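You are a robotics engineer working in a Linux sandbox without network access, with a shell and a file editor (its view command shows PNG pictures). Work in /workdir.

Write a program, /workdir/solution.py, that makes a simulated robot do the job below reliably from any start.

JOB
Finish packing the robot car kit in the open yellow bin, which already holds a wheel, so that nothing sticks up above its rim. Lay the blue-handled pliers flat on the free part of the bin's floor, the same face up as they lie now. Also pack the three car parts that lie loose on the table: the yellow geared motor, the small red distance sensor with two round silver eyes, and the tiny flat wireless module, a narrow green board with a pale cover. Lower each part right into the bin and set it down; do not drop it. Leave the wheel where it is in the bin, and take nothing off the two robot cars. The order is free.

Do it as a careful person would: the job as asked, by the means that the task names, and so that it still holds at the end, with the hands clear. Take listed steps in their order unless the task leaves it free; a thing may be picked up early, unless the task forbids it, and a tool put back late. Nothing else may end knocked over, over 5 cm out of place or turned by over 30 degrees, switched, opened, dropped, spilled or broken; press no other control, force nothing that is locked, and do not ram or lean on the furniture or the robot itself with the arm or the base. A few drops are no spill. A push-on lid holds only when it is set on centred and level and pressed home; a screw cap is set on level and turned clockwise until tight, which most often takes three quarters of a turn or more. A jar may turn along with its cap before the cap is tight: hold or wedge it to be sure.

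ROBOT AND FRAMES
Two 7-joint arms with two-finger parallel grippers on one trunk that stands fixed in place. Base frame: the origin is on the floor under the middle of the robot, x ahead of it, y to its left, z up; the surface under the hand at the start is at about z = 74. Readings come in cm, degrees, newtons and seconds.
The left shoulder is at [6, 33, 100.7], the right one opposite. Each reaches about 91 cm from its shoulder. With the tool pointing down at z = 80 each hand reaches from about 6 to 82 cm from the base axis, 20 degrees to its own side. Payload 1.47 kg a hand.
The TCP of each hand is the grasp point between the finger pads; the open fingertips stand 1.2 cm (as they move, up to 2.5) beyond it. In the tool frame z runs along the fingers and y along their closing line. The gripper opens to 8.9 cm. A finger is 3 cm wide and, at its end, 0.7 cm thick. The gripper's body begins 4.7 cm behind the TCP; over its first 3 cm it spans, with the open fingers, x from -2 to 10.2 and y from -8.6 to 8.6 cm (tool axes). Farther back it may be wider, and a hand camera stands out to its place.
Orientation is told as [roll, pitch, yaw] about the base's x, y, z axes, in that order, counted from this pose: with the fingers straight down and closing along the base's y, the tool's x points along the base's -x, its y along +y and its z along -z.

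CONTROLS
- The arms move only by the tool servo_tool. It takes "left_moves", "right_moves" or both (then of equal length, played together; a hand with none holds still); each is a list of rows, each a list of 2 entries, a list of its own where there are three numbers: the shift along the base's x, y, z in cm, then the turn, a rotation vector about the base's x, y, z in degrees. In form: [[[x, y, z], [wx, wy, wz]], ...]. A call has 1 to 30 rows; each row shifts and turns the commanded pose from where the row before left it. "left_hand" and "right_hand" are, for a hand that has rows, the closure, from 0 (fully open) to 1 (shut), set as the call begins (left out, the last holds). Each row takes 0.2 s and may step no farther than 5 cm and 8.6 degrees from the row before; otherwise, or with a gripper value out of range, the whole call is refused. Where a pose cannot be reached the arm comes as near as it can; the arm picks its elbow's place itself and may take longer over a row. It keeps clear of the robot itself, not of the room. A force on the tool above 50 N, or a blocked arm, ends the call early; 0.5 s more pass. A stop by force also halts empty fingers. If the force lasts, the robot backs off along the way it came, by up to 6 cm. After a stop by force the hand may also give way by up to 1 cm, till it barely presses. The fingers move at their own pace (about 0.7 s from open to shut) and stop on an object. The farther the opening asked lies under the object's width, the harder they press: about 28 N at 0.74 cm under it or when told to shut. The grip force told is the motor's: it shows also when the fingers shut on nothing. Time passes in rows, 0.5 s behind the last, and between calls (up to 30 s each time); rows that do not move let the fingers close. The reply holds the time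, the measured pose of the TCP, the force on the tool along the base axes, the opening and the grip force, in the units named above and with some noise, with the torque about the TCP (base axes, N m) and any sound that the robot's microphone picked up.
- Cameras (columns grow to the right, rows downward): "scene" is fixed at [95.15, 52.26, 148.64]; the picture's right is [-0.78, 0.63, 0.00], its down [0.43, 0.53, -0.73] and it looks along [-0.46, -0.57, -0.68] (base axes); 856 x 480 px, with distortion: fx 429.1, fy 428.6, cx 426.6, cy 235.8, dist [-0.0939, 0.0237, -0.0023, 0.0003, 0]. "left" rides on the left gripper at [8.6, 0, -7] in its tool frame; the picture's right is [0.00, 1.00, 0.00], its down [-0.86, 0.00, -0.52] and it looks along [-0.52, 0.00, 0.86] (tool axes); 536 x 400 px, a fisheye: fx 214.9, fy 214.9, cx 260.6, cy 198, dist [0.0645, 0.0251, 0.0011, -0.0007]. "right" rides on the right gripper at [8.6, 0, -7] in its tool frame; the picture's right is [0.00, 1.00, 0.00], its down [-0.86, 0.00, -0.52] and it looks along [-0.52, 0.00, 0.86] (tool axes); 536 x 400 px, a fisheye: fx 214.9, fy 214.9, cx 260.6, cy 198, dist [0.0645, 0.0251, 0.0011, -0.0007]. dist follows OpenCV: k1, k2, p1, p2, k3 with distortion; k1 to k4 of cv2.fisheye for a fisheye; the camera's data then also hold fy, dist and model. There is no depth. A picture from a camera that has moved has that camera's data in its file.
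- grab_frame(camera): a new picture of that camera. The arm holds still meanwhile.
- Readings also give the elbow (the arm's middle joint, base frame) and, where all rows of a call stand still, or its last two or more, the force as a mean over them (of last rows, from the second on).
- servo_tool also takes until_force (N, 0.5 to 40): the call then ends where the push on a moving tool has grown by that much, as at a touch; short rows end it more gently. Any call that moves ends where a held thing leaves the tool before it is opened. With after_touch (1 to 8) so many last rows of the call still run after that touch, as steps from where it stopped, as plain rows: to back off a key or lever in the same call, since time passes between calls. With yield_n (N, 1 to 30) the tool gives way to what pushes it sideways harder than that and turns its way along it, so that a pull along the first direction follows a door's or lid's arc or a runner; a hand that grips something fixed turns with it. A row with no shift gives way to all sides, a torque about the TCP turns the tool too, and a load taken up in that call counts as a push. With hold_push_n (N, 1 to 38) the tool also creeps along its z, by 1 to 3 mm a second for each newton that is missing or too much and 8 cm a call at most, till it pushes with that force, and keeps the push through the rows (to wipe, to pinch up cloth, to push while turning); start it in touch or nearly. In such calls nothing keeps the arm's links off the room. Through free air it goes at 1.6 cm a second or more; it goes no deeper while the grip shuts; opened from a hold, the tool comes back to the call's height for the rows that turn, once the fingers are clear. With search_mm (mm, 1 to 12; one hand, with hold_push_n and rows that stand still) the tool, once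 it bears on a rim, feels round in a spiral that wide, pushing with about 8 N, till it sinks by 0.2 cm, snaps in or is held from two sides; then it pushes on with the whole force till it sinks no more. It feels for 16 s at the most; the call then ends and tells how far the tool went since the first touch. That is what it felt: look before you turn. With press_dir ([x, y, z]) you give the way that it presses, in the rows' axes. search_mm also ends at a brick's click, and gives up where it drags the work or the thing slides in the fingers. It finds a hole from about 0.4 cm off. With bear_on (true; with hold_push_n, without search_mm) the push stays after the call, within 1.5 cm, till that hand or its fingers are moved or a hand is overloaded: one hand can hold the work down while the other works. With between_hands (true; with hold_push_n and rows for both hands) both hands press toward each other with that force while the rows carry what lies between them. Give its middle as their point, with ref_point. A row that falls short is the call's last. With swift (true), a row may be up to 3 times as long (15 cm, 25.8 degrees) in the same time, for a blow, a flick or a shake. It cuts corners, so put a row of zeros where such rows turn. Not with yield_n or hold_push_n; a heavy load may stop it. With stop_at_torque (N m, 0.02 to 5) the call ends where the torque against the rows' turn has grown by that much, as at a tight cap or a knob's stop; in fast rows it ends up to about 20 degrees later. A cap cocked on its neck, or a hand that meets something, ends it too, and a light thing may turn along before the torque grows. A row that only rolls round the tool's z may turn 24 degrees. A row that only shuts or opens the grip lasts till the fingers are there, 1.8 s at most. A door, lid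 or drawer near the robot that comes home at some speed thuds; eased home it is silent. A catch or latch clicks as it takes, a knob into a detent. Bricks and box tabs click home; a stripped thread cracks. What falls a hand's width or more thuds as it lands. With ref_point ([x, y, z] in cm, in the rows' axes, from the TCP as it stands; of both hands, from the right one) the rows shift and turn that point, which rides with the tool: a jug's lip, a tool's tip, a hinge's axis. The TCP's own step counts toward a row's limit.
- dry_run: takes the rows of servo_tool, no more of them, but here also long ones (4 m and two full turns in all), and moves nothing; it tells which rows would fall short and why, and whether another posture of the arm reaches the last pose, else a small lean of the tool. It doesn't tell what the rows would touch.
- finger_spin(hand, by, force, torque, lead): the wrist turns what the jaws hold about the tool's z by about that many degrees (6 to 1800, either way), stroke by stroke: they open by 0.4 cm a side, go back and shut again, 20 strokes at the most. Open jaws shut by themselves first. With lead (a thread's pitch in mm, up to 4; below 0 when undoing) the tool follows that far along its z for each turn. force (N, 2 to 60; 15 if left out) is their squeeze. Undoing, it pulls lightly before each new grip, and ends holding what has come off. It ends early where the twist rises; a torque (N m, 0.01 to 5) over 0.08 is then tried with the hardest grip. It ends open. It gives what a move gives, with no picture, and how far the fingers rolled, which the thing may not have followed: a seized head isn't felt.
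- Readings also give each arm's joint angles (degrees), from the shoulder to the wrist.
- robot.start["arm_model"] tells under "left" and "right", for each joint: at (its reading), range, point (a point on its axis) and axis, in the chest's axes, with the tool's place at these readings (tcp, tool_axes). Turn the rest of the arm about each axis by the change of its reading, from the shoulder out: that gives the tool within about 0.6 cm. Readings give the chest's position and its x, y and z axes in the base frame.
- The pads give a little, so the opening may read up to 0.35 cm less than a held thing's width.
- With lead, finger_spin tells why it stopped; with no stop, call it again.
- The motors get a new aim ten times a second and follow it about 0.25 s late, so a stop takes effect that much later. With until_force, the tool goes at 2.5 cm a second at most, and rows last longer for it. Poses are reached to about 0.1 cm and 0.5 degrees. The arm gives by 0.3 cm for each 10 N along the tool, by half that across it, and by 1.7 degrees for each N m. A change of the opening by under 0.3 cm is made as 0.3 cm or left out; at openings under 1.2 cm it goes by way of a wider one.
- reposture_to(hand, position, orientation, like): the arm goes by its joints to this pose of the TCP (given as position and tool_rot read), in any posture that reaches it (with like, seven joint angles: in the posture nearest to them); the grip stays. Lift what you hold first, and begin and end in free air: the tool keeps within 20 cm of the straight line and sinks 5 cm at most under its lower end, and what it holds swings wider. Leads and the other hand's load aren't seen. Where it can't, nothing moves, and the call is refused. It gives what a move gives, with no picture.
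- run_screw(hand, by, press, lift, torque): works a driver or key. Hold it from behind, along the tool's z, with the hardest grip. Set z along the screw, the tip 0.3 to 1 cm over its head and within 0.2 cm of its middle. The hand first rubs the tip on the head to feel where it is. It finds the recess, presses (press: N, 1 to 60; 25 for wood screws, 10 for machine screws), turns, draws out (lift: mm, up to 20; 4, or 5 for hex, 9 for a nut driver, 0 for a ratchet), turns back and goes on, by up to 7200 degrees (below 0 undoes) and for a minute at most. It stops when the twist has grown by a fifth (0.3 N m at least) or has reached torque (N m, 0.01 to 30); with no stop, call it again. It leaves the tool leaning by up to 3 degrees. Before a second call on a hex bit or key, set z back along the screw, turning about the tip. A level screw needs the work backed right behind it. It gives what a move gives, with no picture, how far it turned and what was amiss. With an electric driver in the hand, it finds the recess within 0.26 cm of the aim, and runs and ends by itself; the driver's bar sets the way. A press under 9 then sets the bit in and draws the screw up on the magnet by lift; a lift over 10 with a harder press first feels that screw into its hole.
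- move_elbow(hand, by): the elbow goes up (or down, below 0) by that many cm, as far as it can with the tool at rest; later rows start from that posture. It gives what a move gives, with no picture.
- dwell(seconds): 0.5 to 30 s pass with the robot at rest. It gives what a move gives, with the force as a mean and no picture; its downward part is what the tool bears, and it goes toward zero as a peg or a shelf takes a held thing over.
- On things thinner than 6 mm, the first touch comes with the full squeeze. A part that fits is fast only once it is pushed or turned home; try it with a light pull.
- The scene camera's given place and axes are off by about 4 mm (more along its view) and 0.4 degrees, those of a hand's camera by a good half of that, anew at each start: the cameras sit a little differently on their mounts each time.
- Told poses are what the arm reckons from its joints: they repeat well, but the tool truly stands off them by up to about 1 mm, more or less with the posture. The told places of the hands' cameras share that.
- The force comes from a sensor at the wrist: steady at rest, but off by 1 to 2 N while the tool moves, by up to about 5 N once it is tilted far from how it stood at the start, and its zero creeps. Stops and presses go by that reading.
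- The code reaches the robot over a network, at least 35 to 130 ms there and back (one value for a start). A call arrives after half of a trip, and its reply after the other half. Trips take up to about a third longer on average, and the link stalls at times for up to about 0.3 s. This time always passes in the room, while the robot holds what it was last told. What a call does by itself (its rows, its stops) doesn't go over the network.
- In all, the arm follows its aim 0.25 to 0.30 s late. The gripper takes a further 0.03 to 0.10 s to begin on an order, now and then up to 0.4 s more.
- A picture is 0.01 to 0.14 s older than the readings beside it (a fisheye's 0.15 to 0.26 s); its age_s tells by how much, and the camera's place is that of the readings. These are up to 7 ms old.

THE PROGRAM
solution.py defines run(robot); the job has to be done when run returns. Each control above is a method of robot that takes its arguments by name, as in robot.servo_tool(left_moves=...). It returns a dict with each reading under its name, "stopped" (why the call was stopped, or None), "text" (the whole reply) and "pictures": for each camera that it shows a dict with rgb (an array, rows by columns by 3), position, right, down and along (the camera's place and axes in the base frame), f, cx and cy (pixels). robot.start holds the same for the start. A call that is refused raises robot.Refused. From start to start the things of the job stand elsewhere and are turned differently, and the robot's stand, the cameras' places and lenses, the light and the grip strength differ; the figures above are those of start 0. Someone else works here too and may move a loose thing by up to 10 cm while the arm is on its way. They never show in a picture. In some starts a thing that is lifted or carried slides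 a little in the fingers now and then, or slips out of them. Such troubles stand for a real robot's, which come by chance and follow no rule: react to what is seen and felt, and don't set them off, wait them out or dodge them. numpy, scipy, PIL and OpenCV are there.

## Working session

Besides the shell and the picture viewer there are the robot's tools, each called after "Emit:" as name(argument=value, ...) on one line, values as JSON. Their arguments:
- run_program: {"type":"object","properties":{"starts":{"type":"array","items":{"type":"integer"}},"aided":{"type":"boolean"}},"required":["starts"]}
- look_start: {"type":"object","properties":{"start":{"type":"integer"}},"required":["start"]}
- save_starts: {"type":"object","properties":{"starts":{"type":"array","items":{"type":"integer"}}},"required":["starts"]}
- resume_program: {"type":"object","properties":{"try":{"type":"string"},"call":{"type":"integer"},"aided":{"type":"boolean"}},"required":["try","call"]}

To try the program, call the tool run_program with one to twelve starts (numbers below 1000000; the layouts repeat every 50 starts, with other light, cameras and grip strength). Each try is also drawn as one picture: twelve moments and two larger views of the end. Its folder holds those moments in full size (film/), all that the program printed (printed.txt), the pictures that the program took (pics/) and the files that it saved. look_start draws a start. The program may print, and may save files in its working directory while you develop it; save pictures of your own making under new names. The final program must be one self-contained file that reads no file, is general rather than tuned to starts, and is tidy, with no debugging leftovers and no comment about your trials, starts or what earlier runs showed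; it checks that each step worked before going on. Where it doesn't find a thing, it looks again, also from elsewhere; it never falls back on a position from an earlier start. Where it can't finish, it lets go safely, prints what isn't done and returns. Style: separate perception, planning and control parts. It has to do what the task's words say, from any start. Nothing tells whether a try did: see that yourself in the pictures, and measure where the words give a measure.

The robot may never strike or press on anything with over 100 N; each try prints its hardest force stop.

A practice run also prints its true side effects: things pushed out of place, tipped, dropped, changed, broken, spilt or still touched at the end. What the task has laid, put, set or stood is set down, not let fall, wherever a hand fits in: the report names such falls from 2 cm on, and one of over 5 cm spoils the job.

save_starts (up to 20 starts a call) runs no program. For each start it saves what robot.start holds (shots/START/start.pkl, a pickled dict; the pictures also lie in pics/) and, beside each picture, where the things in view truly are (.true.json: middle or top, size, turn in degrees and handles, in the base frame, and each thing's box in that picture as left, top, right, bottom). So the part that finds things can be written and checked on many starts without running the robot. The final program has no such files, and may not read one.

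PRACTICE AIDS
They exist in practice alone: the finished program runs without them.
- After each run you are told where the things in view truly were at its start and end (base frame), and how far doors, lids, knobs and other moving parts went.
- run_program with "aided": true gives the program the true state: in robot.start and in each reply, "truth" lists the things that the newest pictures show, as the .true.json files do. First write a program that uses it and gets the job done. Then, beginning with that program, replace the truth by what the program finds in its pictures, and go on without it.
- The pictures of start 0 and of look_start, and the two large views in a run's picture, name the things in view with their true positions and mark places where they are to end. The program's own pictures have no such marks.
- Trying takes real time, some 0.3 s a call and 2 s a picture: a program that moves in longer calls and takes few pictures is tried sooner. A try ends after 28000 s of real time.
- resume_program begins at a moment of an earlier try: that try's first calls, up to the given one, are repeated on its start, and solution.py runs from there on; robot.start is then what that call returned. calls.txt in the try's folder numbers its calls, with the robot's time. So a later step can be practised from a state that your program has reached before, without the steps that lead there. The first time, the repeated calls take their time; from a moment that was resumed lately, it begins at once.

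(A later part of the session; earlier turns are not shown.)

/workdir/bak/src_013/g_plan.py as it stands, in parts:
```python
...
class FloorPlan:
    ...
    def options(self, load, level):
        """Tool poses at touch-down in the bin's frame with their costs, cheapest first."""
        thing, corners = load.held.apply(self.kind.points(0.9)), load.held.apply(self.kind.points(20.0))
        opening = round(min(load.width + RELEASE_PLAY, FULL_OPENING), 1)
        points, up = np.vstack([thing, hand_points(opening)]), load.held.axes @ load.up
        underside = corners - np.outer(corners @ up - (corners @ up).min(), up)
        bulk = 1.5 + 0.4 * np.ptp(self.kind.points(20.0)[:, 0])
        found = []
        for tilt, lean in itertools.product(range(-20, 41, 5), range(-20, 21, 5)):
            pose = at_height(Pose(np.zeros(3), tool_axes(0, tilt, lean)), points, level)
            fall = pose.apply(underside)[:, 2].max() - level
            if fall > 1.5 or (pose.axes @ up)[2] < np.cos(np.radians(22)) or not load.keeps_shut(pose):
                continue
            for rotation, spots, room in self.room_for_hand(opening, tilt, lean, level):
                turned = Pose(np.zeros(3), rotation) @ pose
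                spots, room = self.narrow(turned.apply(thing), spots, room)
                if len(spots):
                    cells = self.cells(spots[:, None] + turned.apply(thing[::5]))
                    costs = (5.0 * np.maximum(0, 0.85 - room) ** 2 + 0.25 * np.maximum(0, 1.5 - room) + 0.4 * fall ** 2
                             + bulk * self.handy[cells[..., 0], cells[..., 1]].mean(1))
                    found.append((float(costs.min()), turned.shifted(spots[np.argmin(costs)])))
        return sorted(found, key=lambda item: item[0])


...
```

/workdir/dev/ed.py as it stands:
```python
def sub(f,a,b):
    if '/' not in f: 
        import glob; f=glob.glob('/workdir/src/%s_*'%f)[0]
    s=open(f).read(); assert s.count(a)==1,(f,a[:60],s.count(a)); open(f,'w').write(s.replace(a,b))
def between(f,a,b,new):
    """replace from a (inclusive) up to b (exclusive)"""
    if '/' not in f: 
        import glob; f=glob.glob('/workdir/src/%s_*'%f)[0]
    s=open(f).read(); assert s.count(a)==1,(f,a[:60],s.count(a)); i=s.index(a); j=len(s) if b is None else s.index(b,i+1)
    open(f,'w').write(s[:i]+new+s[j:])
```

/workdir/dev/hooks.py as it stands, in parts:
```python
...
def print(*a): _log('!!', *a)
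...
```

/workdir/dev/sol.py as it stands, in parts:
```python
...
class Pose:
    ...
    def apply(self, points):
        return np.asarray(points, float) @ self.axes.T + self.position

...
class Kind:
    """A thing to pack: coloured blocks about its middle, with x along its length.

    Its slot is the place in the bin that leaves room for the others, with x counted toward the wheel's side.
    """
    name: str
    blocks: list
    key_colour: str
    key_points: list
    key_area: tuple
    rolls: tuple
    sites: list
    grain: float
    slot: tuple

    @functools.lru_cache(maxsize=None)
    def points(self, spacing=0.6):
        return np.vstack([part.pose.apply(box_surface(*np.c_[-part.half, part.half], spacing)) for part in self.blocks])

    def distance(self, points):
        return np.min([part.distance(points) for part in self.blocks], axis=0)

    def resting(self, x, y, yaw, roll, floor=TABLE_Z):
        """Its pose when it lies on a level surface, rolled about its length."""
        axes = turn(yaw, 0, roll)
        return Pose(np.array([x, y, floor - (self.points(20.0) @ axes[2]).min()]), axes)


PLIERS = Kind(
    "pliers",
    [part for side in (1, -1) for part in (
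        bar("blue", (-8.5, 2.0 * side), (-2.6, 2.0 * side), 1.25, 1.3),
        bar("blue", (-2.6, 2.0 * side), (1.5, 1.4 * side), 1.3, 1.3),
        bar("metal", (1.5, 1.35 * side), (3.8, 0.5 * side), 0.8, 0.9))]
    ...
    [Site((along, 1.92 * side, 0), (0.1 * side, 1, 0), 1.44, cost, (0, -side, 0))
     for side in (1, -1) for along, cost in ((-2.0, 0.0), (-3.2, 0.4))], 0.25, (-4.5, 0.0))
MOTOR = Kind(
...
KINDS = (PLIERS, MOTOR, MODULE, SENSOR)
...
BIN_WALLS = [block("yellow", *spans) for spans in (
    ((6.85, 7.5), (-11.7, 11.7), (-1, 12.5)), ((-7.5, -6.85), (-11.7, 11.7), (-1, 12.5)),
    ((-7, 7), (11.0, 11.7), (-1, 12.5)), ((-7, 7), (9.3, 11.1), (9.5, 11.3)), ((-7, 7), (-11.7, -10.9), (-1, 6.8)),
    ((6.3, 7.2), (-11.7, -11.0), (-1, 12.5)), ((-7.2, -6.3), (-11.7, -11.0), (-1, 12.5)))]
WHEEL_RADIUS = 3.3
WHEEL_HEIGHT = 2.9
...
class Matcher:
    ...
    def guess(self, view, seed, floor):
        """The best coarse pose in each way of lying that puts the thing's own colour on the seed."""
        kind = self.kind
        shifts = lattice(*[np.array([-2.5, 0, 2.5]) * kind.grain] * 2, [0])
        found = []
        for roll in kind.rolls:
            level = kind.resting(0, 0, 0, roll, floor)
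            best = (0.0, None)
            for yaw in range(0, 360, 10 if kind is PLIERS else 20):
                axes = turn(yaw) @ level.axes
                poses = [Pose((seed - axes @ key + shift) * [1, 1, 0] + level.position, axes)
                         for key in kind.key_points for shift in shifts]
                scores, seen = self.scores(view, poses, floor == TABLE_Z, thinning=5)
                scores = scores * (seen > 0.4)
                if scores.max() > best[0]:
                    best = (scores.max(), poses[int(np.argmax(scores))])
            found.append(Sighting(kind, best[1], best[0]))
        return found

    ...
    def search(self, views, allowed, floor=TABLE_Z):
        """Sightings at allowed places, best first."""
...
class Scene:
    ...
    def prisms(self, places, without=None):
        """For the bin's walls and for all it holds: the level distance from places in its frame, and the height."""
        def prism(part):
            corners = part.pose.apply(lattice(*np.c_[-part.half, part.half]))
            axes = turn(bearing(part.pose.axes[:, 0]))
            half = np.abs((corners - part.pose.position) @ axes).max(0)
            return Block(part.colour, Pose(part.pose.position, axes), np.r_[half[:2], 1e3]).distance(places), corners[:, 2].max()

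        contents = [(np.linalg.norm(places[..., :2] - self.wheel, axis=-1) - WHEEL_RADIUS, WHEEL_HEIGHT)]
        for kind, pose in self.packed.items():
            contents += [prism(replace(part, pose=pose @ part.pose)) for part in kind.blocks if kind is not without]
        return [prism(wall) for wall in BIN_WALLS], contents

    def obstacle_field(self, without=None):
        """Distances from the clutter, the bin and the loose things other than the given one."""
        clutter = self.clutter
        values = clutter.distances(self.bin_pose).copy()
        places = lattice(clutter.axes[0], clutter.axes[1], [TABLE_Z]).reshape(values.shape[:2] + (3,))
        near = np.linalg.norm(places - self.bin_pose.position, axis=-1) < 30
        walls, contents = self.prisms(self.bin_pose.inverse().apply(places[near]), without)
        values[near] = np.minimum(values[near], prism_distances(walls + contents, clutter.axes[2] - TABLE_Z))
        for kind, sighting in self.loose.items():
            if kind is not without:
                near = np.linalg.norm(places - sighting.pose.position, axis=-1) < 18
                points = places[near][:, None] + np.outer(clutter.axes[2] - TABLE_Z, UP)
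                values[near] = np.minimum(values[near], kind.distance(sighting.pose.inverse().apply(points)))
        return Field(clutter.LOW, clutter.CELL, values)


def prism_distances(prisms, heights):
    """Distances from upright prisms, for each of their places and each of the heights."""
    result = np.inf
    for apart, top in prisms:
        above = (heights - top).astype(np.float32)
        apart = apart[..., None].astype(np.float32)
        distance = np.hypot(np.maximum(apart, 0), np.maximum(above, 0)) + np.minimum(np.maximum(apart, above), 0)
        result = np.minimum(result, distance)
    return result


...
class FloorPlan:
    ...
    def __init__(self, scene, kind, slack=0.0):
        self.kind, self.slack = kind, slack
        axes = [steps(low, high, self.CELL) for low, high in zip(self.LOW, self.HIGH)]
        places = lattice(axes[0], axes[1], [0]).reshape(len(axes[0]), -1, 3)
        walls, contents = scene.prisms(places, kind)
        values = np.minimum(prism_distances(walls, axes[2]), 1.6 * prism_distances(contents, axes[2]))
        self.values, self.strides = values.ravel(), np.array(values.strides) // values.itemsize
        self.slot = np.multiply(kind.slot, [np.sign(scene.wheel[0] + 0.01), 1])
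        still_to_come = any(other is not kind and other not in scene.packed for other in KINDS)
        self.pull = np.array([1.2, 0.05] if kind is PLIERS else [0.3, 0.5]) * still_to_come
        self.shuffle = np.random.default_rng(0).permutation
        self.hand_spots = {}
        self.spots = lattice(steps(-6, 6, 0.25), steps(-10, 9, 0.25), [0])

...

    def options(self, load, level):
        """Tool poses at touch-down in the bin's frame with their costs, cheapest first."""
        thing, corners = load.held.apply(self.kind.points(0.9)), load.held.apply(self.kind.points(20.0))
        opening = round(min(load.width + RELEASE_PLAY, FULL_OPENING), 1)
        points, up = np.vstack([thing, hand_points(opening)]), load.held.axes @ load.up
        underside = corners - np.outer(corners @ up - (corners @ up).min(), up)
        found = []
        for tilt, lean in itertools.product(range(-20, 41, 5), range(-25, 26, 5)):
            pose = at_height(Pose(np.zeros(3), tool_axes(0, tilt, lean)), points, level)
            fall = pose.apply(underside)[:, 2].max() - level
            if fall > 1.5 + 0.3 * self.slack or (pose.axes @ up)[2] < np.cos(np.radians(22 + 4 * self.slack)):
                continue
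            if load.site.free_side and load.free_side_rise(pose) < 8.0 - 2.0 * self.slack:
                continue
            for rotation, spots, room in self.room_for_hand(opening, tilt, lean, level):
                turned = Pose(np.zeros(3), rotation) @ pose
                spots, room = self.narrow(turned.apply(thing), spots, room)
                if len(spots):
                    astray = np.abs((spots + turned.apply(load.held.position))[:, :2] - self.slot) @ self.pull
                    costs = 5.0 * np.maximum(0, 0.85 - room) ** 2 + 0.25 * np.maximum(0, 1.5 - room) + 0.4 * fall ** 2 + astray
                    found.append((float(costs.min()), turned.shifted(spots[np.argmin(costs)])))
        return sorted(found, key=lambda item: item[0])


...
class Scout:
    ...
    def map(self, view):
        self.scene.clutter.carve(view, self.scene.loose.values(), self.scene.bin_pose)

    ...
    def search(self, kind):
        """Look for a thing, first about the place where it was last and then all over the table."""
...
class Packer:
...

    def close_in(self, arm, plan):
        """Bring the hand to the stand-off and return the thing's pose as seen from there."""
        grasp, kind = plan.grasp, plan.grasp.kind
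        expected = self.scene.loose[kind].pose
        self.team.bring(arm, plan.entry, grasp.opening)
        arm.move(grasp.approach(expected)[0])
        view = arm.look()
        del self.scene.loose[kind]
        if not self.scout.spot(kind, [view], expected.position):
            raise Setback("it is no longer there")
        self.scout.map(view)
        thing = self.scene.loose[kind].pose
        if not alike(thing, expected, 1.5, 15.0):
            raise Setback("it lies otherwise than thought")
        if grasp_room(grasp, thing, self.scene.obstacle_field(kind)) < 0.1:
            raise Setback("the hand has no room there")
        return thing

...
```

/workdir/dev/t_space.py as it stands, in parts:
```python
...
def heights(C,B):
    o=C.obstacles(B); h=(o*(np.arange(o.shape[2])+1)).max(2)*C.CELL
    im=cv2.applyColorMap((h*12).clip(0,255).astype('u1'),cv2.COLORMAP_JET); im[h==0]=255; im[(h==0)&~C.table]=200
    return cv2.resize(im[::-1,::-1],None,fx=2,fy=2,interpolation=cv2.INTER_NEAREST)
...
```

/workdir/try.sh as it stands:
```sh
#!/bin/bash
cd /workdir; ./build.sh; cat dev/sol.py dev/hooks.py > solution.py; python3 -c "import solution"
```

View /workdir/pics/a.png

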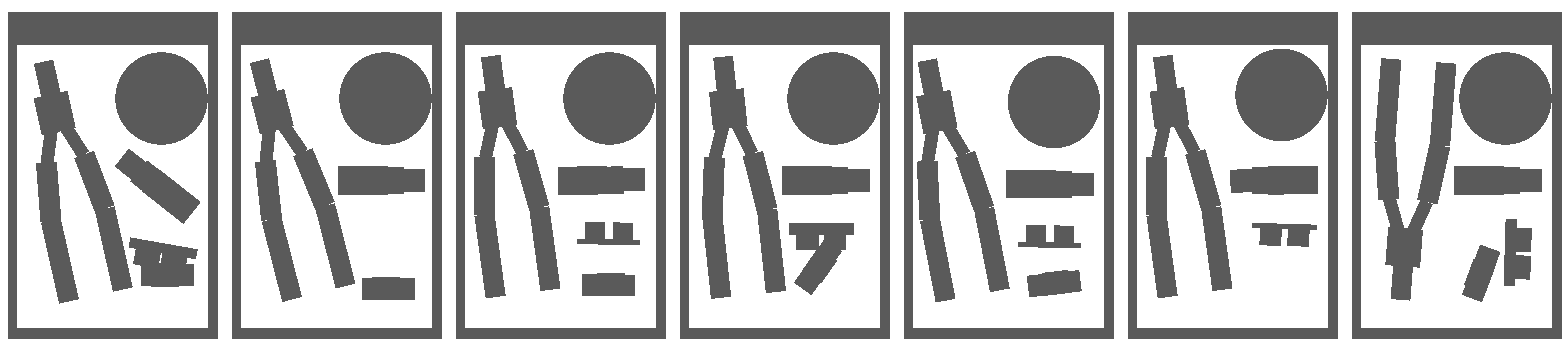

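```bash
cd /workdir && python3 - <<'EOF'
import sys; sys.path.insert(0,'dev')
from ed import *
between('f','''        contents = [(np.linalg.norm''','    def obstacle_field','''        wheel = (np.linalg.norm(places[..., :2] - self.wheel, axis=-1) - WHEEL_RADIUS, WHEEL_HEIGHT)
        packed = [prism(replace(part, pose=pose @ part.pose))
                  for kind, pose in self.packed.items() if kind is not without for part in kind.blocks]
        return [prism(wall) for wall in BIN_WALLS] + [wheel], packed

''')
sub('f',"For the bin's walls and for all it holds: the level distance from places in its frame, and the height.","For the bin's walls and wheel, and for what is packed: level distances from places in its frame, and heights.")
sub('f','walls, contents = self.prisms','fixed, packed = self.prisms')
sub('f','walls + contents','fixed + packed')
sub('f','''    result = np.inf
    for apart''','''    result = np.float32(100.0)
    for apart''')
sub('g','''        walls, contents = scene.prisms(places, kind)
        values = np.minimum(prism_distances(walls, axes[2]), 1.6 * prism_distances(contents, axes[2]))
''','''        fixed, packed = scene.prisms(places, kind)
        values = np.minimum(prism_distances(fixed, axes[2]), 1.6 * prism_distances(packed, axes[2]))
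''')
between('g','        self.slot = np.multiply','        self.shuffle','''        self.mirror = np.array([1.0 if scene.wheel[0] >= 0 else -1.0, 1.0])
        self.last = all(other is kind or other in scene.packed for other in KINDS)
''')
sub('g','''    def options(self, load, level):''','''    def hindrance(self, points, spots):
        """For each spot, how much a thing with these points about it is in the way of those still to come."""
        if self.last:
            return 0.0
        points, spots = points[:, :2] * self.mirror, spots[:, :2] * self.mirror
        middle = (points.min(0) + points.max(0)) / 2
        if self.kind is PLIERS:
            return 0.7 * np.maximum(0, spots[:, 0] + points[points[:, 1] < middle[1], 0].max() - self.kind.slot[0])
        return np.abs(spots + middle - self.kind.slot) @ [0.3, 0.5]

    def options(self, load, level):''')
between('g','                    astray = ','                    found.append','''                    costs = (5.0 * np.maximum(0, 0.85 - room) ** 2 + 0.25 * np.maximum(0, 1.5 - room) + 0.4 * fall ** 2
                             + self.hindrance(turned.apply(corners), spots))
''')
sub('bb','0.25, (-4.5, 0.0))','0.25, (-1.0, 0.0))')
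sub('bb','''Its slot is the place in the bin that leaves room for the others, with x counted toward the wheel's side.''','''Its slot is the place in the bin that leaves room for the others, with x counted toward the wheel's side;
    for the pliers it is how far their front half may reach that way.''')
EOF
./try.sh; (python3 dev/t_plan.py 0 3 4 2>&1 | sed 's/array//g' | cut -c1-135); cat > dev/lg.sh <<'EOF'
#!/bin/bash
# short digest of runs: lg.sh 016
for d in /workdir/runs/$1*; do echo "== $(basename $d) $(tail -1 $d/log.txt | cut -d']' -f1)]"; 
awk '/ plan /{printf "%s %s %s t%s l%s k%s st%s L%s%s", $2=="plan"?$3:$4, substr($2=="plan"?$4:$5,1,1), "", "", "", "", "", "", ""}' /dev/null
python3 - $d/log.txt <<'PY'
import sys,re
out=[]
for l in open(sys.argv[1]):
    m=re.match(r'\[ *(\d+)\|(\d+)\] +(.*)',l)
    if not m: continue
    n,t=m.group(2),m.group(3)
    if t.startswith('plan'):
        g=re.search(r'plan (\w+) (\w)\w+ site \[.* (\S+) *\] flip \S+ skew (\S+) tilt (\S+) lean (\S+) play \S+ strain (\S+) cost \S+ lvl (\S+) -> (.*)',t)
        out.append('\n  %s %s w%s s%s t%s l%s st%s%s%s'%(g[1][:4],g[2],g[3],g[4],g[5],g[6],g[7],'' if g[8]=='0.4' else ' L'+g[8],' FETCH' if 'FETCH' in g[9] else ''))
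    elif t.startswith('close_in'): out.append(' c'+t.split()[1]+':'+t.split()[2])
    elif t.startswith('lower'): out.append(' low%s%s'%('' if 'True' in t else '-FAIL',t.split()[3]))
    elif t.startswith('held'):
        e=re.search(r'err \[(.*?)\] (\S+) tilt (\S+)/(\S+)',t)
        if e:
            v=[float(x) for x in e[1].split()]
            if max(map(abs,v))>.45 or abs(float(e[2]))>8: out.append(' HELD(%s)'%t[5:])
    elif t.startswith('setback'): out.append(' <%s @%s>'%(t[8:],n))
    elif t.startswith('STOP'): out.append(' STOP@%s(%s)'%(n,t[5:110]))
    elif t.startswith('search'): out.append(' '+t)
    elif t.startswith('confirm'): out.append(' ok:'+t.split()[2])
    elif t.startswith('!!') and ':' not in t: out.append(' '+t)
print(''.join(out)[1:])
PY
done
EOF
chmod +x dev/lg.sh; sed -i '/^awk/d' dev/lg.sh
```

```text
0 [3.5 5.5]
   pliers l site [-2.  -1.9  1.4] flip -1 skew 0 tilt 10 lean 0 play 0.6 cost 2.09 L0.4 -> (([-0.5, -3.5]), ([90., 10., 10.])) 4s
   geared r site [0.5 0.  1.8] flip 1 skew 0 tilt 20 lean 0 play 1.0 cost 1.57 L0.4 -> (([ 3., -1.]), ([140.,  25.,  -5.])) 6s
   wirele l site [0.  0.  1.6] flip -1 skew 0 tilt -10 lean 0 play 1.0 cost 1.51 L0.4 -> (([ 2.8, -7. ]), ([ 60., -10., -20.])) 6s
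   distan r site [0.  0.  1.6] flip 1 skew 0 tilt -20 lean 10 play 1.0 cost 5.12 L0.4 -> FETCH 6s
3 [3.5 5.5]
   pliers l site [-2.   1.9  1.4] flip 1 skew 0 tilt 0 lean 0 play 0.6 cost 1.72 L0.4 -> (([-0.8,  0.5]), ([90.,  0., 10.])) 5s
   geared r site [0.5 0.  1.8] flip 1 skew 0 tilt 0 lean 0 play 1.0 cost 1.78 L0.4 -> (([ 3.5, -0.8]), ([180.,   5.,   0.])) 7s
   wirele l site [0.  0.  1.6] flip -1 skew 0 tilt 0 lean 0 play 1.0 cost 1.35 L0.4 -> (([ 3.2, -7. ]), ([180.,   5.,  20.])) 8s
   distan l site [0.  0.  1.6] flip -1 skew 0 tilt -30 lean 0 play 1.0 cost 2.32 L0.4 -> (([ 1.5, -4.5]), ([ 70., -15., -10.])) 4s
4 [3.5 5.5]
   pliers l site [-2.  -1.9  1.4] flip -1 skew 0 tilt -10 lean 0 play 0.6 cost 1.78 L0.4 -> (([-0.8, -3.8]), ([ 90., -10.,  10.])) 4s
   geared r site [0.5 0.  1.8] flip -1 skew 0 tilt 0 lean 0 play 1.0 cost 0.97 L0.4 -> (([ 2.8, -0.8]), ([180.,   0.,  -5.])) 6s
   wirele l site [0.  0.  1.6] flip 1 skew 0 tilt 0 lean 0 play 1.0 cost 1.47 L0.4 -> (([ 3.2, -7. ]), ([180.,   5.,  20.])) 7s
   distan r site [0.  0.  1.6] flip -1 skew 0 tilt 10 lean 10 play 1.0 cost 1.04 L0.4 -> (([ 2.8, -4.2]), ([180.,  10.,   5.])) 7s
```

Emit:
run_program(starts=[10,11,12,13,14,16,17], aided=true)

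```text
start 10: the program ran to its end; ended at 326 s after 161 calls; force stops 0; side effects: none; picture: runs/016_start10/film.png
truly, at the start (base frame, cm): pliers middle [63.6, 8.6, 74.8], turned -1.0 degrees; parts bin top [41.0, 10.0, 74.4], turned 0.0 degrees; wireless module middle [71.7, 35.2, 74.3], turned 126.0 degrees; parts bin middle [41.0, 10.0, 80.2], turned 0.0 degrees; geared motor middle [35.9, -11.8, 75.1], turned -144.0 degrees; distance sensor middle [72.7, -11.4, 74.9], turned 26.0 degrees; spare wheel middle [44.4, 15.5, 75.6], turned -90.0 degrees; marker pen middle [58.0, 26.0, 74.9], turned -70.0 degrees; empty tape core middle [58.5, -15.5, 74.9], turned -90.0 degrees
truly, at the end (base frame, cm): pliers middle [38.8, 8.8, 75.2], turned 85.0 degrees; parts bin top [41.0, 10.0, 74.4], turned 0.0 degrees; wireless module middle [44.3, 1.9, 74.7], turned 21.0 degrees; parts bin middle [41.0, 10.0, 80.2], turned 0.0 degrees; geared motor middle [44.0, 9.2, 75.5], turned -89.0 degrees; distance sensor middle [44.4, 5.5, 75.3], turned 177.0 degrees; kitchen scale tare button middle [37.4, 68.5, 75.9], slid to -0.0 (shut 0.0, open 0.2); sponge middle [48.5, -64.0, 75.6]
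truly, parts that move: kitchen scale tare button slides from 0 (shut) to 2 (open) mm: -0 at the start, -0 to -0 on the way, -0 at the end; tester plunger slides from 0 (shut) to 8 (open) mm: -0 at the start, -0 to -0 on the way, -0 at the end; test wheel turns from 0 (shut) to 360 (open) degrees: -0 at the start, -0 to -0 on the way, -0 at the end; voltage dial turns from 0 (shut) to 270 (open) degrees: 0 at the start, 0 to 0 on the way, 0 at the end; supply switch turns from -12 (shut) to 12 (open) degrees: -12 at the start, -12 to -12 on the way, -12 at the end; upload button slides from 0 (shut) to 1 (open) mm: -0 at the start, -0 to -0 on the way, -0 at the end; drive wheel turns from 0 (shut) to 360 (open) degrees: -0 at the start, -0 to -0 on the way, -0 at the end

start 11: the program ran to its end; ended at 420 s after 210 calls; force stops 0; side effects: none; picture: runs/016_start11/film.png
truly, at the start (base frame, cm): pliers middle [57.6, 4.5, 74.8], turned -90.0 degrees; parts bin top [46.0, 15.0, 74.4], turned 0.0 degrees; wireless module middle [75.4, 42.1, 74.3], turned 22.0 degrees; parts bin middle [46.0, 15.0, 80.2], turned 0.0 degrees; geared motor middle [43.4, -8.5, 75.1], turned -55.0 degrees; distance sensor middle [77.1, 6.2, 74.9], turned -91.0 degrees; empty tape core middle [63.5, -10.5, 74.9], turned -90.0 degrees; spare wheel middle [49.4, 20.5, 75.6], turned -90.0 degrees
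truly, at the end (base frame, cm): pliers middle [42.2, 13.3, 75.2], turned -85.0 degrees; parts bin top [46.0, 15.0, 74.4], turned 0.0 degrees; wireless module middle [49.8, 7.1, 74.7], turned -165.0 degrees; parts bin middle [46.0, 15.0, 80.2], turned 0.0 degrees; geared motor middle [49.3, 14.4, 75.5], turned 90.0 degrees; distance sensor middle [49.3, 10.7, 75.3], turned -3.0 degrees
truly, parts that move: tester plunger slides from 0 (shut) to 8 (open) mm: -0 at the start, -0 to -0 on the way, -0 at the end; test wheel turns from 0 (shut) to 360 (open) degrees: -0 at the start, -0 to -0 on the way, -0 at the end; voltage dial turns from 0 (shut) to 270 (open) degrees: 0 at the start, 0 to 0 on the way, 0 at the end; supply switch turns from -12 (shut) to 12 (open) degrees: -12 at the start, -12 to -12 on the way, -12 at the end; drive wheel turns from 0 (shut) to 360 (open) degrees: -0 at the start, -0 to -0 on the way, -0 at the end; upload button slides from 0 (shut) to 1 (open) mm: -0 at the start, -0 to -0 on the way, -0 at the end

start 12: the program ran to its end; ended at 363 s after 187 calls; force stops 0; side effects: none; picture: runs/016_start12/film.png
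truly, at the start (base frame, cm): pliers middle [60.4, 4.9, 74.8], turned -174.0 degrees; parts bin top [41.0, 15.0, 74.4], turned 0.0 degrees; wireless module middle [84.4, 26.0, 74.3], turned -148.0 degrees; parts bin middle [41.0, 15.0, 80.2], turned 0.0 degrees; geared motor middle [37.4, -13.1, 75.1], turned -88.0 degrees; distance sensor middle [76.8, 13.4, 74.9], turned -51.0 degrees; spare wheel middle [44.4, 20.5, 75.6], turned -90.0 degrees; empty tape core middle [58.5, -10.5, 74.9], turned -90.0 degrees; marker pen middle [58.0, 31.0, 74.9], turned -70.0 degrees; tester plunger middle [62.5, -17.3, 75.9], slid to -0.0 (shut 0.0, open 0.8); insulating tape middle [64.0, -4.0, 74.9], turned -90.0 degrees
truly, at the end (base frame, cm): pliers middle [38.9, 13.5, 75.2], turned 85.0 degrees; parts bin top [41.0, 15.0, 74.4], turned 0.0 degrees; wireless module middle [43.2, 7.2, 74.7], turned 143.0 degrees; parts bin middle [41.0, 15.0, 80.2], turned 0.0 degrees; geared motor middle [43.9, 14.6, 75.5], turned 92.0 degrees; distance sensor middle [44.5, 11.0, 75.3], turned -3.0 degrees; sponge middle [48.5, -59.0, 75.6]
truly, parts that move: tester plunger slides from 0 (shut) to 8 (open) mm: -0 at the start, -0 to -0 on the way, -0 at the end; test wheel turns from 0 (shut) to 360 (open) degrees: -0 at the start, -0 to -0 on the way, -0 at the end; voltage dial turns from 0 (shut) to 270 (open) degrees: 0 at the start, 0 to 0 on the way, 0 at the end; supply switch turns from -12 (shut) to 12 (open) degrees: -12 at the start, -12 to -12 on the way, -12 at the end; temperature dial turns from 0 (shut) to 270 (open) degrees: 0 at the start, 0 to 0 on the way, 0 at the end; drive wheel turns from 0 (shut) to 360 (open) degrees: -0 at the start, -0 to -0 on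 the way, -0 at the end; upload button slides from 0 (shut) to 1 (open) mm: -0 at the start, -0 to -0 on the way, -0 at the end

start 13: the program ran to its end; ended at 323 s after 161 calls; force stops 0; side effects: none; picture: runs/016_start13/film.png
truly, at the start (base frame, cm): pliers middle [59.5, 9.4, 74.8], turned -91.0 degrees; parts bin top [46.0, 10.0, 74.4], turned 0.0 degrees; wireless module middle [83.0, 15.4, 74.3], turned 6.0 degrees; parts bin middle [46.0, 10.0, 80.2], turned 0.0 degrees; geared motor middle [69.5, 1.2, 75.1], turned -174.0 degrees; distance sensor middle [76.1, 20.9, 74.9], turned 134.0 degrees; spare wheel middle [49.4, 15.5, 75.6], turned -90.0 degrees; empty tape core middle [63.5, -15.5, 74.9], turned -90.0 degrees
truly, at the end (base frame, cm): pliers middle [42.4, 8.4, 75.2], turned -85.0 degrees; parts bin top [46.0, 10.0, 74.4], turned 0.0 degrees; wireless module middle [48.4, 1.8, 74.7], turned 68.0 degrees; parts bin middle [46.0, 10.0, 80.2], turned 0.0 degrees; geared motor middle [49.1, 9.6, 75.5], turned 90.0 degrees; distance sensor middle [48.4, 6.0, 75.3], turned -3.0 degrees; kitchen scale tare button middle [42.4, 68.5, 75.9], slid to -0.0 (shut 0.0, open 0.2)
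truly, parts that move: kitchen scale tare button slides from 0 (shut) to 2 (open) mm: -0 at the start, -0 to -0 on the way, -0 at the end; tester plunger slides from 0 (shut) to 8 (open) mm: -0 at the start, -0 to -0 on the way, -0 at the end; test wheel turns from 0 (shut) to 360 (open) degrees: -0 at the start, -0 to -0 on the way, -0 at the end; voltage dial turns from 0 (shut) to 270 (open) degrees: 0 at the start, 0 to 0 on the way, 0 at the end; supply switch turns from -12 (shut) to 12 (open) degrees: -12 at the start, -12 to -12 on the way, -12 at the end; upload button slides from 0 (shut) to 1 (open) mm: -0 at the start, -0 to -0 on the way, -0 at the end; drive wheel turns from 0 (shut) to 360 (open) degrees: -0 at the start, -0 to -0 on the way, -0 at the end; caster wheel turns from 0 (shut) to 360 (open) degrees: 2.8 at the start, 2.8 to 2.8 on the way, 2.8 at the end

start 14: the program ran to its end; ended at 379 s after 183 calls; force stops 0; side effects: none; picture: runs/016_start14/film.png
truly, at the start (base frame, cm): pliers middle [60.4, 6.3, 74.8], turned 102.0 degrees; parts bin top [46.0, 10.0, 74.4], turned 0.0 degrees; wireless module middle [79.3, 6.7, 74.3], turned -118.0 degrees; parts bin middle [46.0, 10.0, 80.2], turned 0.0 degrees; geared motor middle [57.5, -26.0, 75.1], turned -161.0 degrees; distance sensor middle [78.4, -21.3, 74.9], turned -119.0 degrees; spare wheel middle [49.4, 15.5, 75.6], turned -90.0 degrees; empty tape core middle [63.5, -15.5, 74.9], turned -90.0 degrees; tester plunger middle [67.5, -22.3, 75.9], slid to -0.0 (shut 0.0, open 0.8); battery tester middle [67.5, -26.5, 75.3], turned -90.0 degrees; insulating tape middle [69.0, -9.0, 74.9], turned -90.0 degrees
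truly, at the end (base frame, cm): pliers middle [43.9, 8.4, 75.2], turned 85.0 degrees; parts bin top [46.0, 10.0, 74.4], turned 0.0 degrees; wireless module middle [48.9, 2.4, 74.7], turned 161.0 degrees; parts bin middle [46.0, 10.0, 80.2], turned 0.0 degrees; geared motor middle [49.1, 9.7, 75.5], turned -90.0 degrees; kitchen scale tare button middle [42.4, 68.5, 75.9], slid to -0.0 (shut 0.0, open 0.2)
truly, parts that move: tester plunger slides from 0 (shut) to 8 (open) mm: -0 at the start, -0 to -0 on the way, -0 at the end; kitchen scale tare button slides from 0 (shut) to 2 (open) mm: -0 at the start, -0 to -0 on the way, -0 at the end; test wheel turns from 0 (shut) to 360 (open) degrees: -0 at the start, -0 to -0 on the way, -0 at the end; voltage dial turns from 0 (shut) to 270 (open) degrees: 0 at the start, 0 to 0 on the way, 0 at the end; supply switch turns from -12 (shut) to 12 (open) degrees: -12 at the start, -12 to -12 on the way, -12 at the end; drive wheel turns from 0 (shut) to 360 (open) degrees: -0 at the start, -0 to -0 on the way, -0 at the end

start 16: the program ran to its end; ended at 414 s after 211 calls; force stops 0; side effects: none; picture: runs/016_start16/film.png
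truly, at the start (base frame, cm): pliers middle [66.1, 10.3, 74.8], turned -95.0 degrees; parts bin top [41.0, 5.0, 74.4], turned 0.0 degrees; wireless module middle [74.7, -2.2, 74.3], turned -111.0 degrees; parts bin middle [41.0, 5.0, 80.2], turned 0.0 degrees; geared motor middle [36.8, -13.2, 75.1], turned 4.0 degrees; distance sensor middle [78.5, 3.7, 74.9], turned 88.0 degrees; spare wheel middle [44.4, 10.5, 75.6], turned -90.0 degrees; empty tape core middle [58.5, -20.5, 74.9], turned -90.0 degrees; marker pen middle [58.0, 21.0, 74.9], turned -70.0 degrees
truly, at the end (base frame, cm): pliers middle [37.5, 3.4, 75.2], turned -85.0 degrees; parts bin top [41.0, 5.0, 74.4], turned 0.0 degrees; wireless module middle [44.1, -3.2, 74.7], turned -164.0 degrees; parts bin middle [41.0, 5.0, 80.2], turned 0.0 degrees; geared motor middle [44.2, 4.4, 75.5], turned -89.0 degrees; distance sensor middle [44.4, 0.2, 75.3], turned 174.0 degrees
truly, parts that move: kitchen scale tare button slides from 0 (shut) to 2 (open) mm: -0 at the start, -0 to -0 on the way, -0 at the end; tester plunger slides from 0 (shut) to 8 (open) mm: -0 at the start, -0 to -0 on the way, -0 at the end; test wheel turns from 0 (shut) to 360 (open) degrees: -0 at the start, -0 to -0 on the way, -0 at the end; upload button slides from 0 (shut) to 1 (open) mm: -0 at the start, -0 to -0 on the way, -0 at the end; caster wheel turns from 0 (shut) to 360 (open) degrees: 2.8 at the start, 2.8 to 2.8 on the way, 2.8 at the end; drive wheel turns from 0 (shut) to 360 (open) degrees: -0 at the start, -0 to -0 on the way, -0 at the end

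start 17: the program ran to its end; ended at 388 s after 186 calls; force stops 0; side effects: none; picture: runs/016_start17/film.png
truly, at the start (base frame, cm): pliers middle [70.7, 17.8, 74.8], turned -90.0 degrees; parts bin top [46.0, 15.0, 74.4], turned 0.0 degrees; wireless module middle [82.1, 12.3, 74.3], turned -88.0 degrees; parts bin middle [46.0, 15.0, 80.2], turned 0.0 degrees; geared motor middle [42.4, -2.2, 75.1], turned -125.0 degrees; distance sensor middle [77.1, 16.7, 74.9], turned 76.0 degrees; spare wheel middle [49.4, 20.5, 75.6], turned -90.0 degrees; marker pen middle [63.0, 31.0, 74.9], turned -70.0 degrees; cross screwdriver middle [62.5, 48.0, 75.5], turned -78.0 degrees
truly, at the end (base frame, cm): pliers middle [43.8, 13.2, 75.2], turned 84.0 degrees; parts bin top [46.0, 15.0, 74.4], turned 0.0 degrees; wireless module middle [48.2, 8.5, 74.7], turned -113.0 degrees; parts bin middle [46.0, 15.0, 80.2], turned 0.0 degrees; geared motor middle [49.3, 14.4, 75.5], turned 90.0 degrees; distance sensor middle [51.3, 8.7, 75.1], turned 93.0 degrees
truly, parts that move: tester plunger slides from 0 (shut) to 8 (open) mm: -0 at the start, -0 to -0 on the way, -0 at the end; test wheel turns from 0 (shut) to 360 (open) degrees: -0 at the start, -0 to -0 on the way, -0 at the end; voltage dial turns from 0 (shut) to 270 (open) degrees: 0 at the start, 0 to 0 on the way, 0 at the end; supply switch turns from -12 (shut) to 12 (open) degrees: -12 at the start, -12 to -12 on the way, -12 at the end; upload button slides from 0 (shut) to 1 (open) mm: -0 at the start, -0 to -0 on the way, -0 at the end; caster fork turns from 0 (shut) to 360 (open) degrees: -0.3 at the start, -0.3 to -0.3 on the way, -0.3 at the end; caster wheel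 turns from 0 (shut) to 360 (open) degrees: 2.8 at the start, 2.8 to 2.8 on the way, 2.8 at the end; drive wheel turns from 0 (shut) to 360 (open) degrees: -0 at the start, -0 to -0 on the way, -0 at the end
```

```bash
cd /workdir; dev/lg.sh 016; cp -r src bak/src_016
```

```text
== 016_start10 [323|159]
  plie r w1.44 s0 t10 l0 st0.08 c#12:0.93 low-0.06 ok:None
  gear r w1.83 s0 t10 l0 st0.08 c#16:0.78 low0.02 ok:None
  wire l w1.6 s0 t10 l0 st1.18 c#20:0.84 low-0.22 ok:None
  dist r w1.6 s0 t0 l0 st0.20 c#24:0.75 low-0.22 ok:None
== 016_start11 [417|208]
  plie r w1.44 s0 t10 l0 st1.60 c#18:0.88 <there is no clear way to carry it in carry @73> <there is no clear way to carry it in carry @73> search 0.87 [58.77  5.98]
  plie l w1.44 s0 t10 l0 st0.85 c#21:0.88 low-0.07 ok:None
  gear l w1.83 s0 t0 l0 st0.00 c#25:0.77 low-0.06 ok:None
  wire l w1.6 s15 t0 l0 st1.17 c#29:0.85 low-0.19 ok:None
  dist l w1.6 s0 t10 l-10 st0.41 c#33:0.85 low0.03 ok:None
== 016_start12 [359|185]
  plie l w1.44 s0 t-10 l0 st0.08 c#12:0.78 low-0.08 ok:None
  gear r w1.83 s0 t0 l0 st0.00 c#16:0.80 low-0.01 ok:None
  wire l w1.6 s0 t50 l0 st2.96 c#26:0.77 low-0.08 ok:None
  dist l w1.6 s0 t10 l0 st0.23 c#30:0.88 low-0.18 ok:None
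== 016_start13 [319|159]
  plie l w1.44 s0 t10 l0 st0.17 c#12:0.91 low-0.06 ok:None
  gear l w1.83 s0 t0 l0 st0.00 c#16:0.78 low-0.01 ok:None
  wire l w1.6 s0 t-30 l0 st0.72 c#20:0.77 low-0.41 ok:None
  dist l w1.6 s0 t0 l0 st0.00 c#24:0.84 HELD(#25 w 1.56 err [ 0.46 -0.03 -0.37] 0 tilt 7/0) low-0.18 ok:None
== 016_start14 [375|181]
  plie r w1.44 s0 t-10 l0 st0.20 c#12:0.79 low-0.18 ok:None
  gear r w1.83 s0 t10 l0 st0.64 c#16:0.76 low-0.04 ok:None
  wire r w1.6 s0 t40 l0 st1.28 c#26:0.85 low-0.06 ok:None
  dist r w1.6 s0 t10 l0 st0.17 c#30:0.86 low-0.10 ok:None
== 016_start16 [410|209]
  plie l w1.44 s0 t10 l0 st0.08 c#12:0.92 low-0.12 ok:None
  gear r w1.83 s0 t10 l-10 st0.71 c#16:0.80 low-0.14 ok:None
  wire r w1.6 s0 t20 l0 st0.39 c#20:0.89 low-0.20 ok:None
  dist l w1.6 s0 t0 l-20 st0.78 c#24:0.87 <the fingers closed to 0.2 cm in pinch @141> search 0.77 [79.9  3.7]
  dist l w1.6 s0 t10 l-20 st1.20 c#33:0.87 low-0.13 ok:None
== 016_start17 [384|184]
  plie l w1.44 s0 t-10 l0 st0.08 c#12:0.76 low-0.07 ok:None
  gear l w1.83 s0 t10 l10 st0.64 c#16:0.83 low-0.13 ok:None
  wire l w3.8 s0 t30 l0 st1.52 c#26:0.89 low-0.08 ok:None
  dist l w4.5 s0 t10 l0 st0.58 c#30:0.85 low-0.07 ok:None
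```

```bash
cd /workdir && ls && wc -l src/*.py && cat build.sh try.sh dev/lg.sh && ls runs | tail -30
```

```text
bak
build.sh
dev
pics
runs
shots
solution.py
src
start0
truth.py
try.sh
   16 src/a_head.py
  192 src/b_geometry.py
  121 src/bb_things.py
  140 src/c_view.py
  168 src/d_match.py
   94 src/e_bin.py
  124 src/f_space.py
  398 src/g_plan.py
  429 src/h_control.py
 1682 total
#!/bin/bash
cd /workdir; export LC_ALL=C; cat src/[a-z]*_*.py > ${1:-dev/sol.py}
#!/bin/bash
cd /workdir; ./build.sh; cat dev/sol.py dev/hooks.py > solution.py; python3 -c "import solution"
#!/bin/bash
# short digest of runs: lg.sh 016
for d in /workdir/runs/$1*; do echo "== $(basename $d) $(tail -1 $d/log.txt | cut -d']' -f1)]"; 
python3 - $d/log.txt <<'PY'
import sys,re
out=[]
for l in open(sys.argv[1]):
    m=re.match(r'\[ *(\d+)\|(\d+)\] +(.*)',l)
    if not m: continue
    n,t=m.group(2),m.group(3)
    if t.startswith('plan'):
        g=re.search(r'plan (\w+) (\w)\w+ site \[.* (\S+) *\] flip \S+ skew (\S+) tilt (\S+) lean (\S+) play \S+ strain (\S+) cost \S+ lvl (\S+) -> (.*)',t)
        out.append('\n  %s %s w%s s%s t%s l%s st%s%s%s'%(g[1][:4],g[2],g[3],g[4],g[5],g[6],g[7],'' if g[8]=='0.4' else ' L'+g[8],' FETCH' if 'FETCH' in g[9] else ''))
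    elif t.startswith('close_in'): out.append(' c'+t.split()[1]+':'+t.split()[2])
    elif t.startswith('lower'): out.append(' low%s%s'%('' if 'True' in t else '-FAIL',t.split()[3]))
    elif t.startswith('held'):
        e=re.search(r'err \[(.*?)\] (\S+) tilt (\S+)/(\S+)',t)
        if e:
            v=[float(x) for x in e[1].split()]
            if max(map(abs,v))>.45 or abs(float(e[2]))>8: out.append(' HELD(%s)'%t[5:])
    elif t.startswith('setback'): out.append(' <%s @%s>'%(t[8:],n))
    elif t.startswith('STOP'): out.append(' STOP@%s(%s)'%(n,t[5:110]))
    elif t.startswith('search'): out.append(' '+t)
    elif t.startswith('confirm'): out.append(' ok:'+t.split()[2])
    elif t.startswith('!!') and ':' not in t: out.append(' '+t)
print(''.join(out)[1:])
PY
done
008_start0
009_start1
010_start0
010_start12
010_start13
010_start14
010_start16
010_start17
010_start18
010_start3
010_start4
010_start6
010_start8
011_start0
012_start0
013_start0
014_start3
014_start4
014_start5
014_start6
014_start8
014_start9
015_start3
016_start10
016_start11
016_start12
016_start13
016_start14
016_start16
016_start17
```

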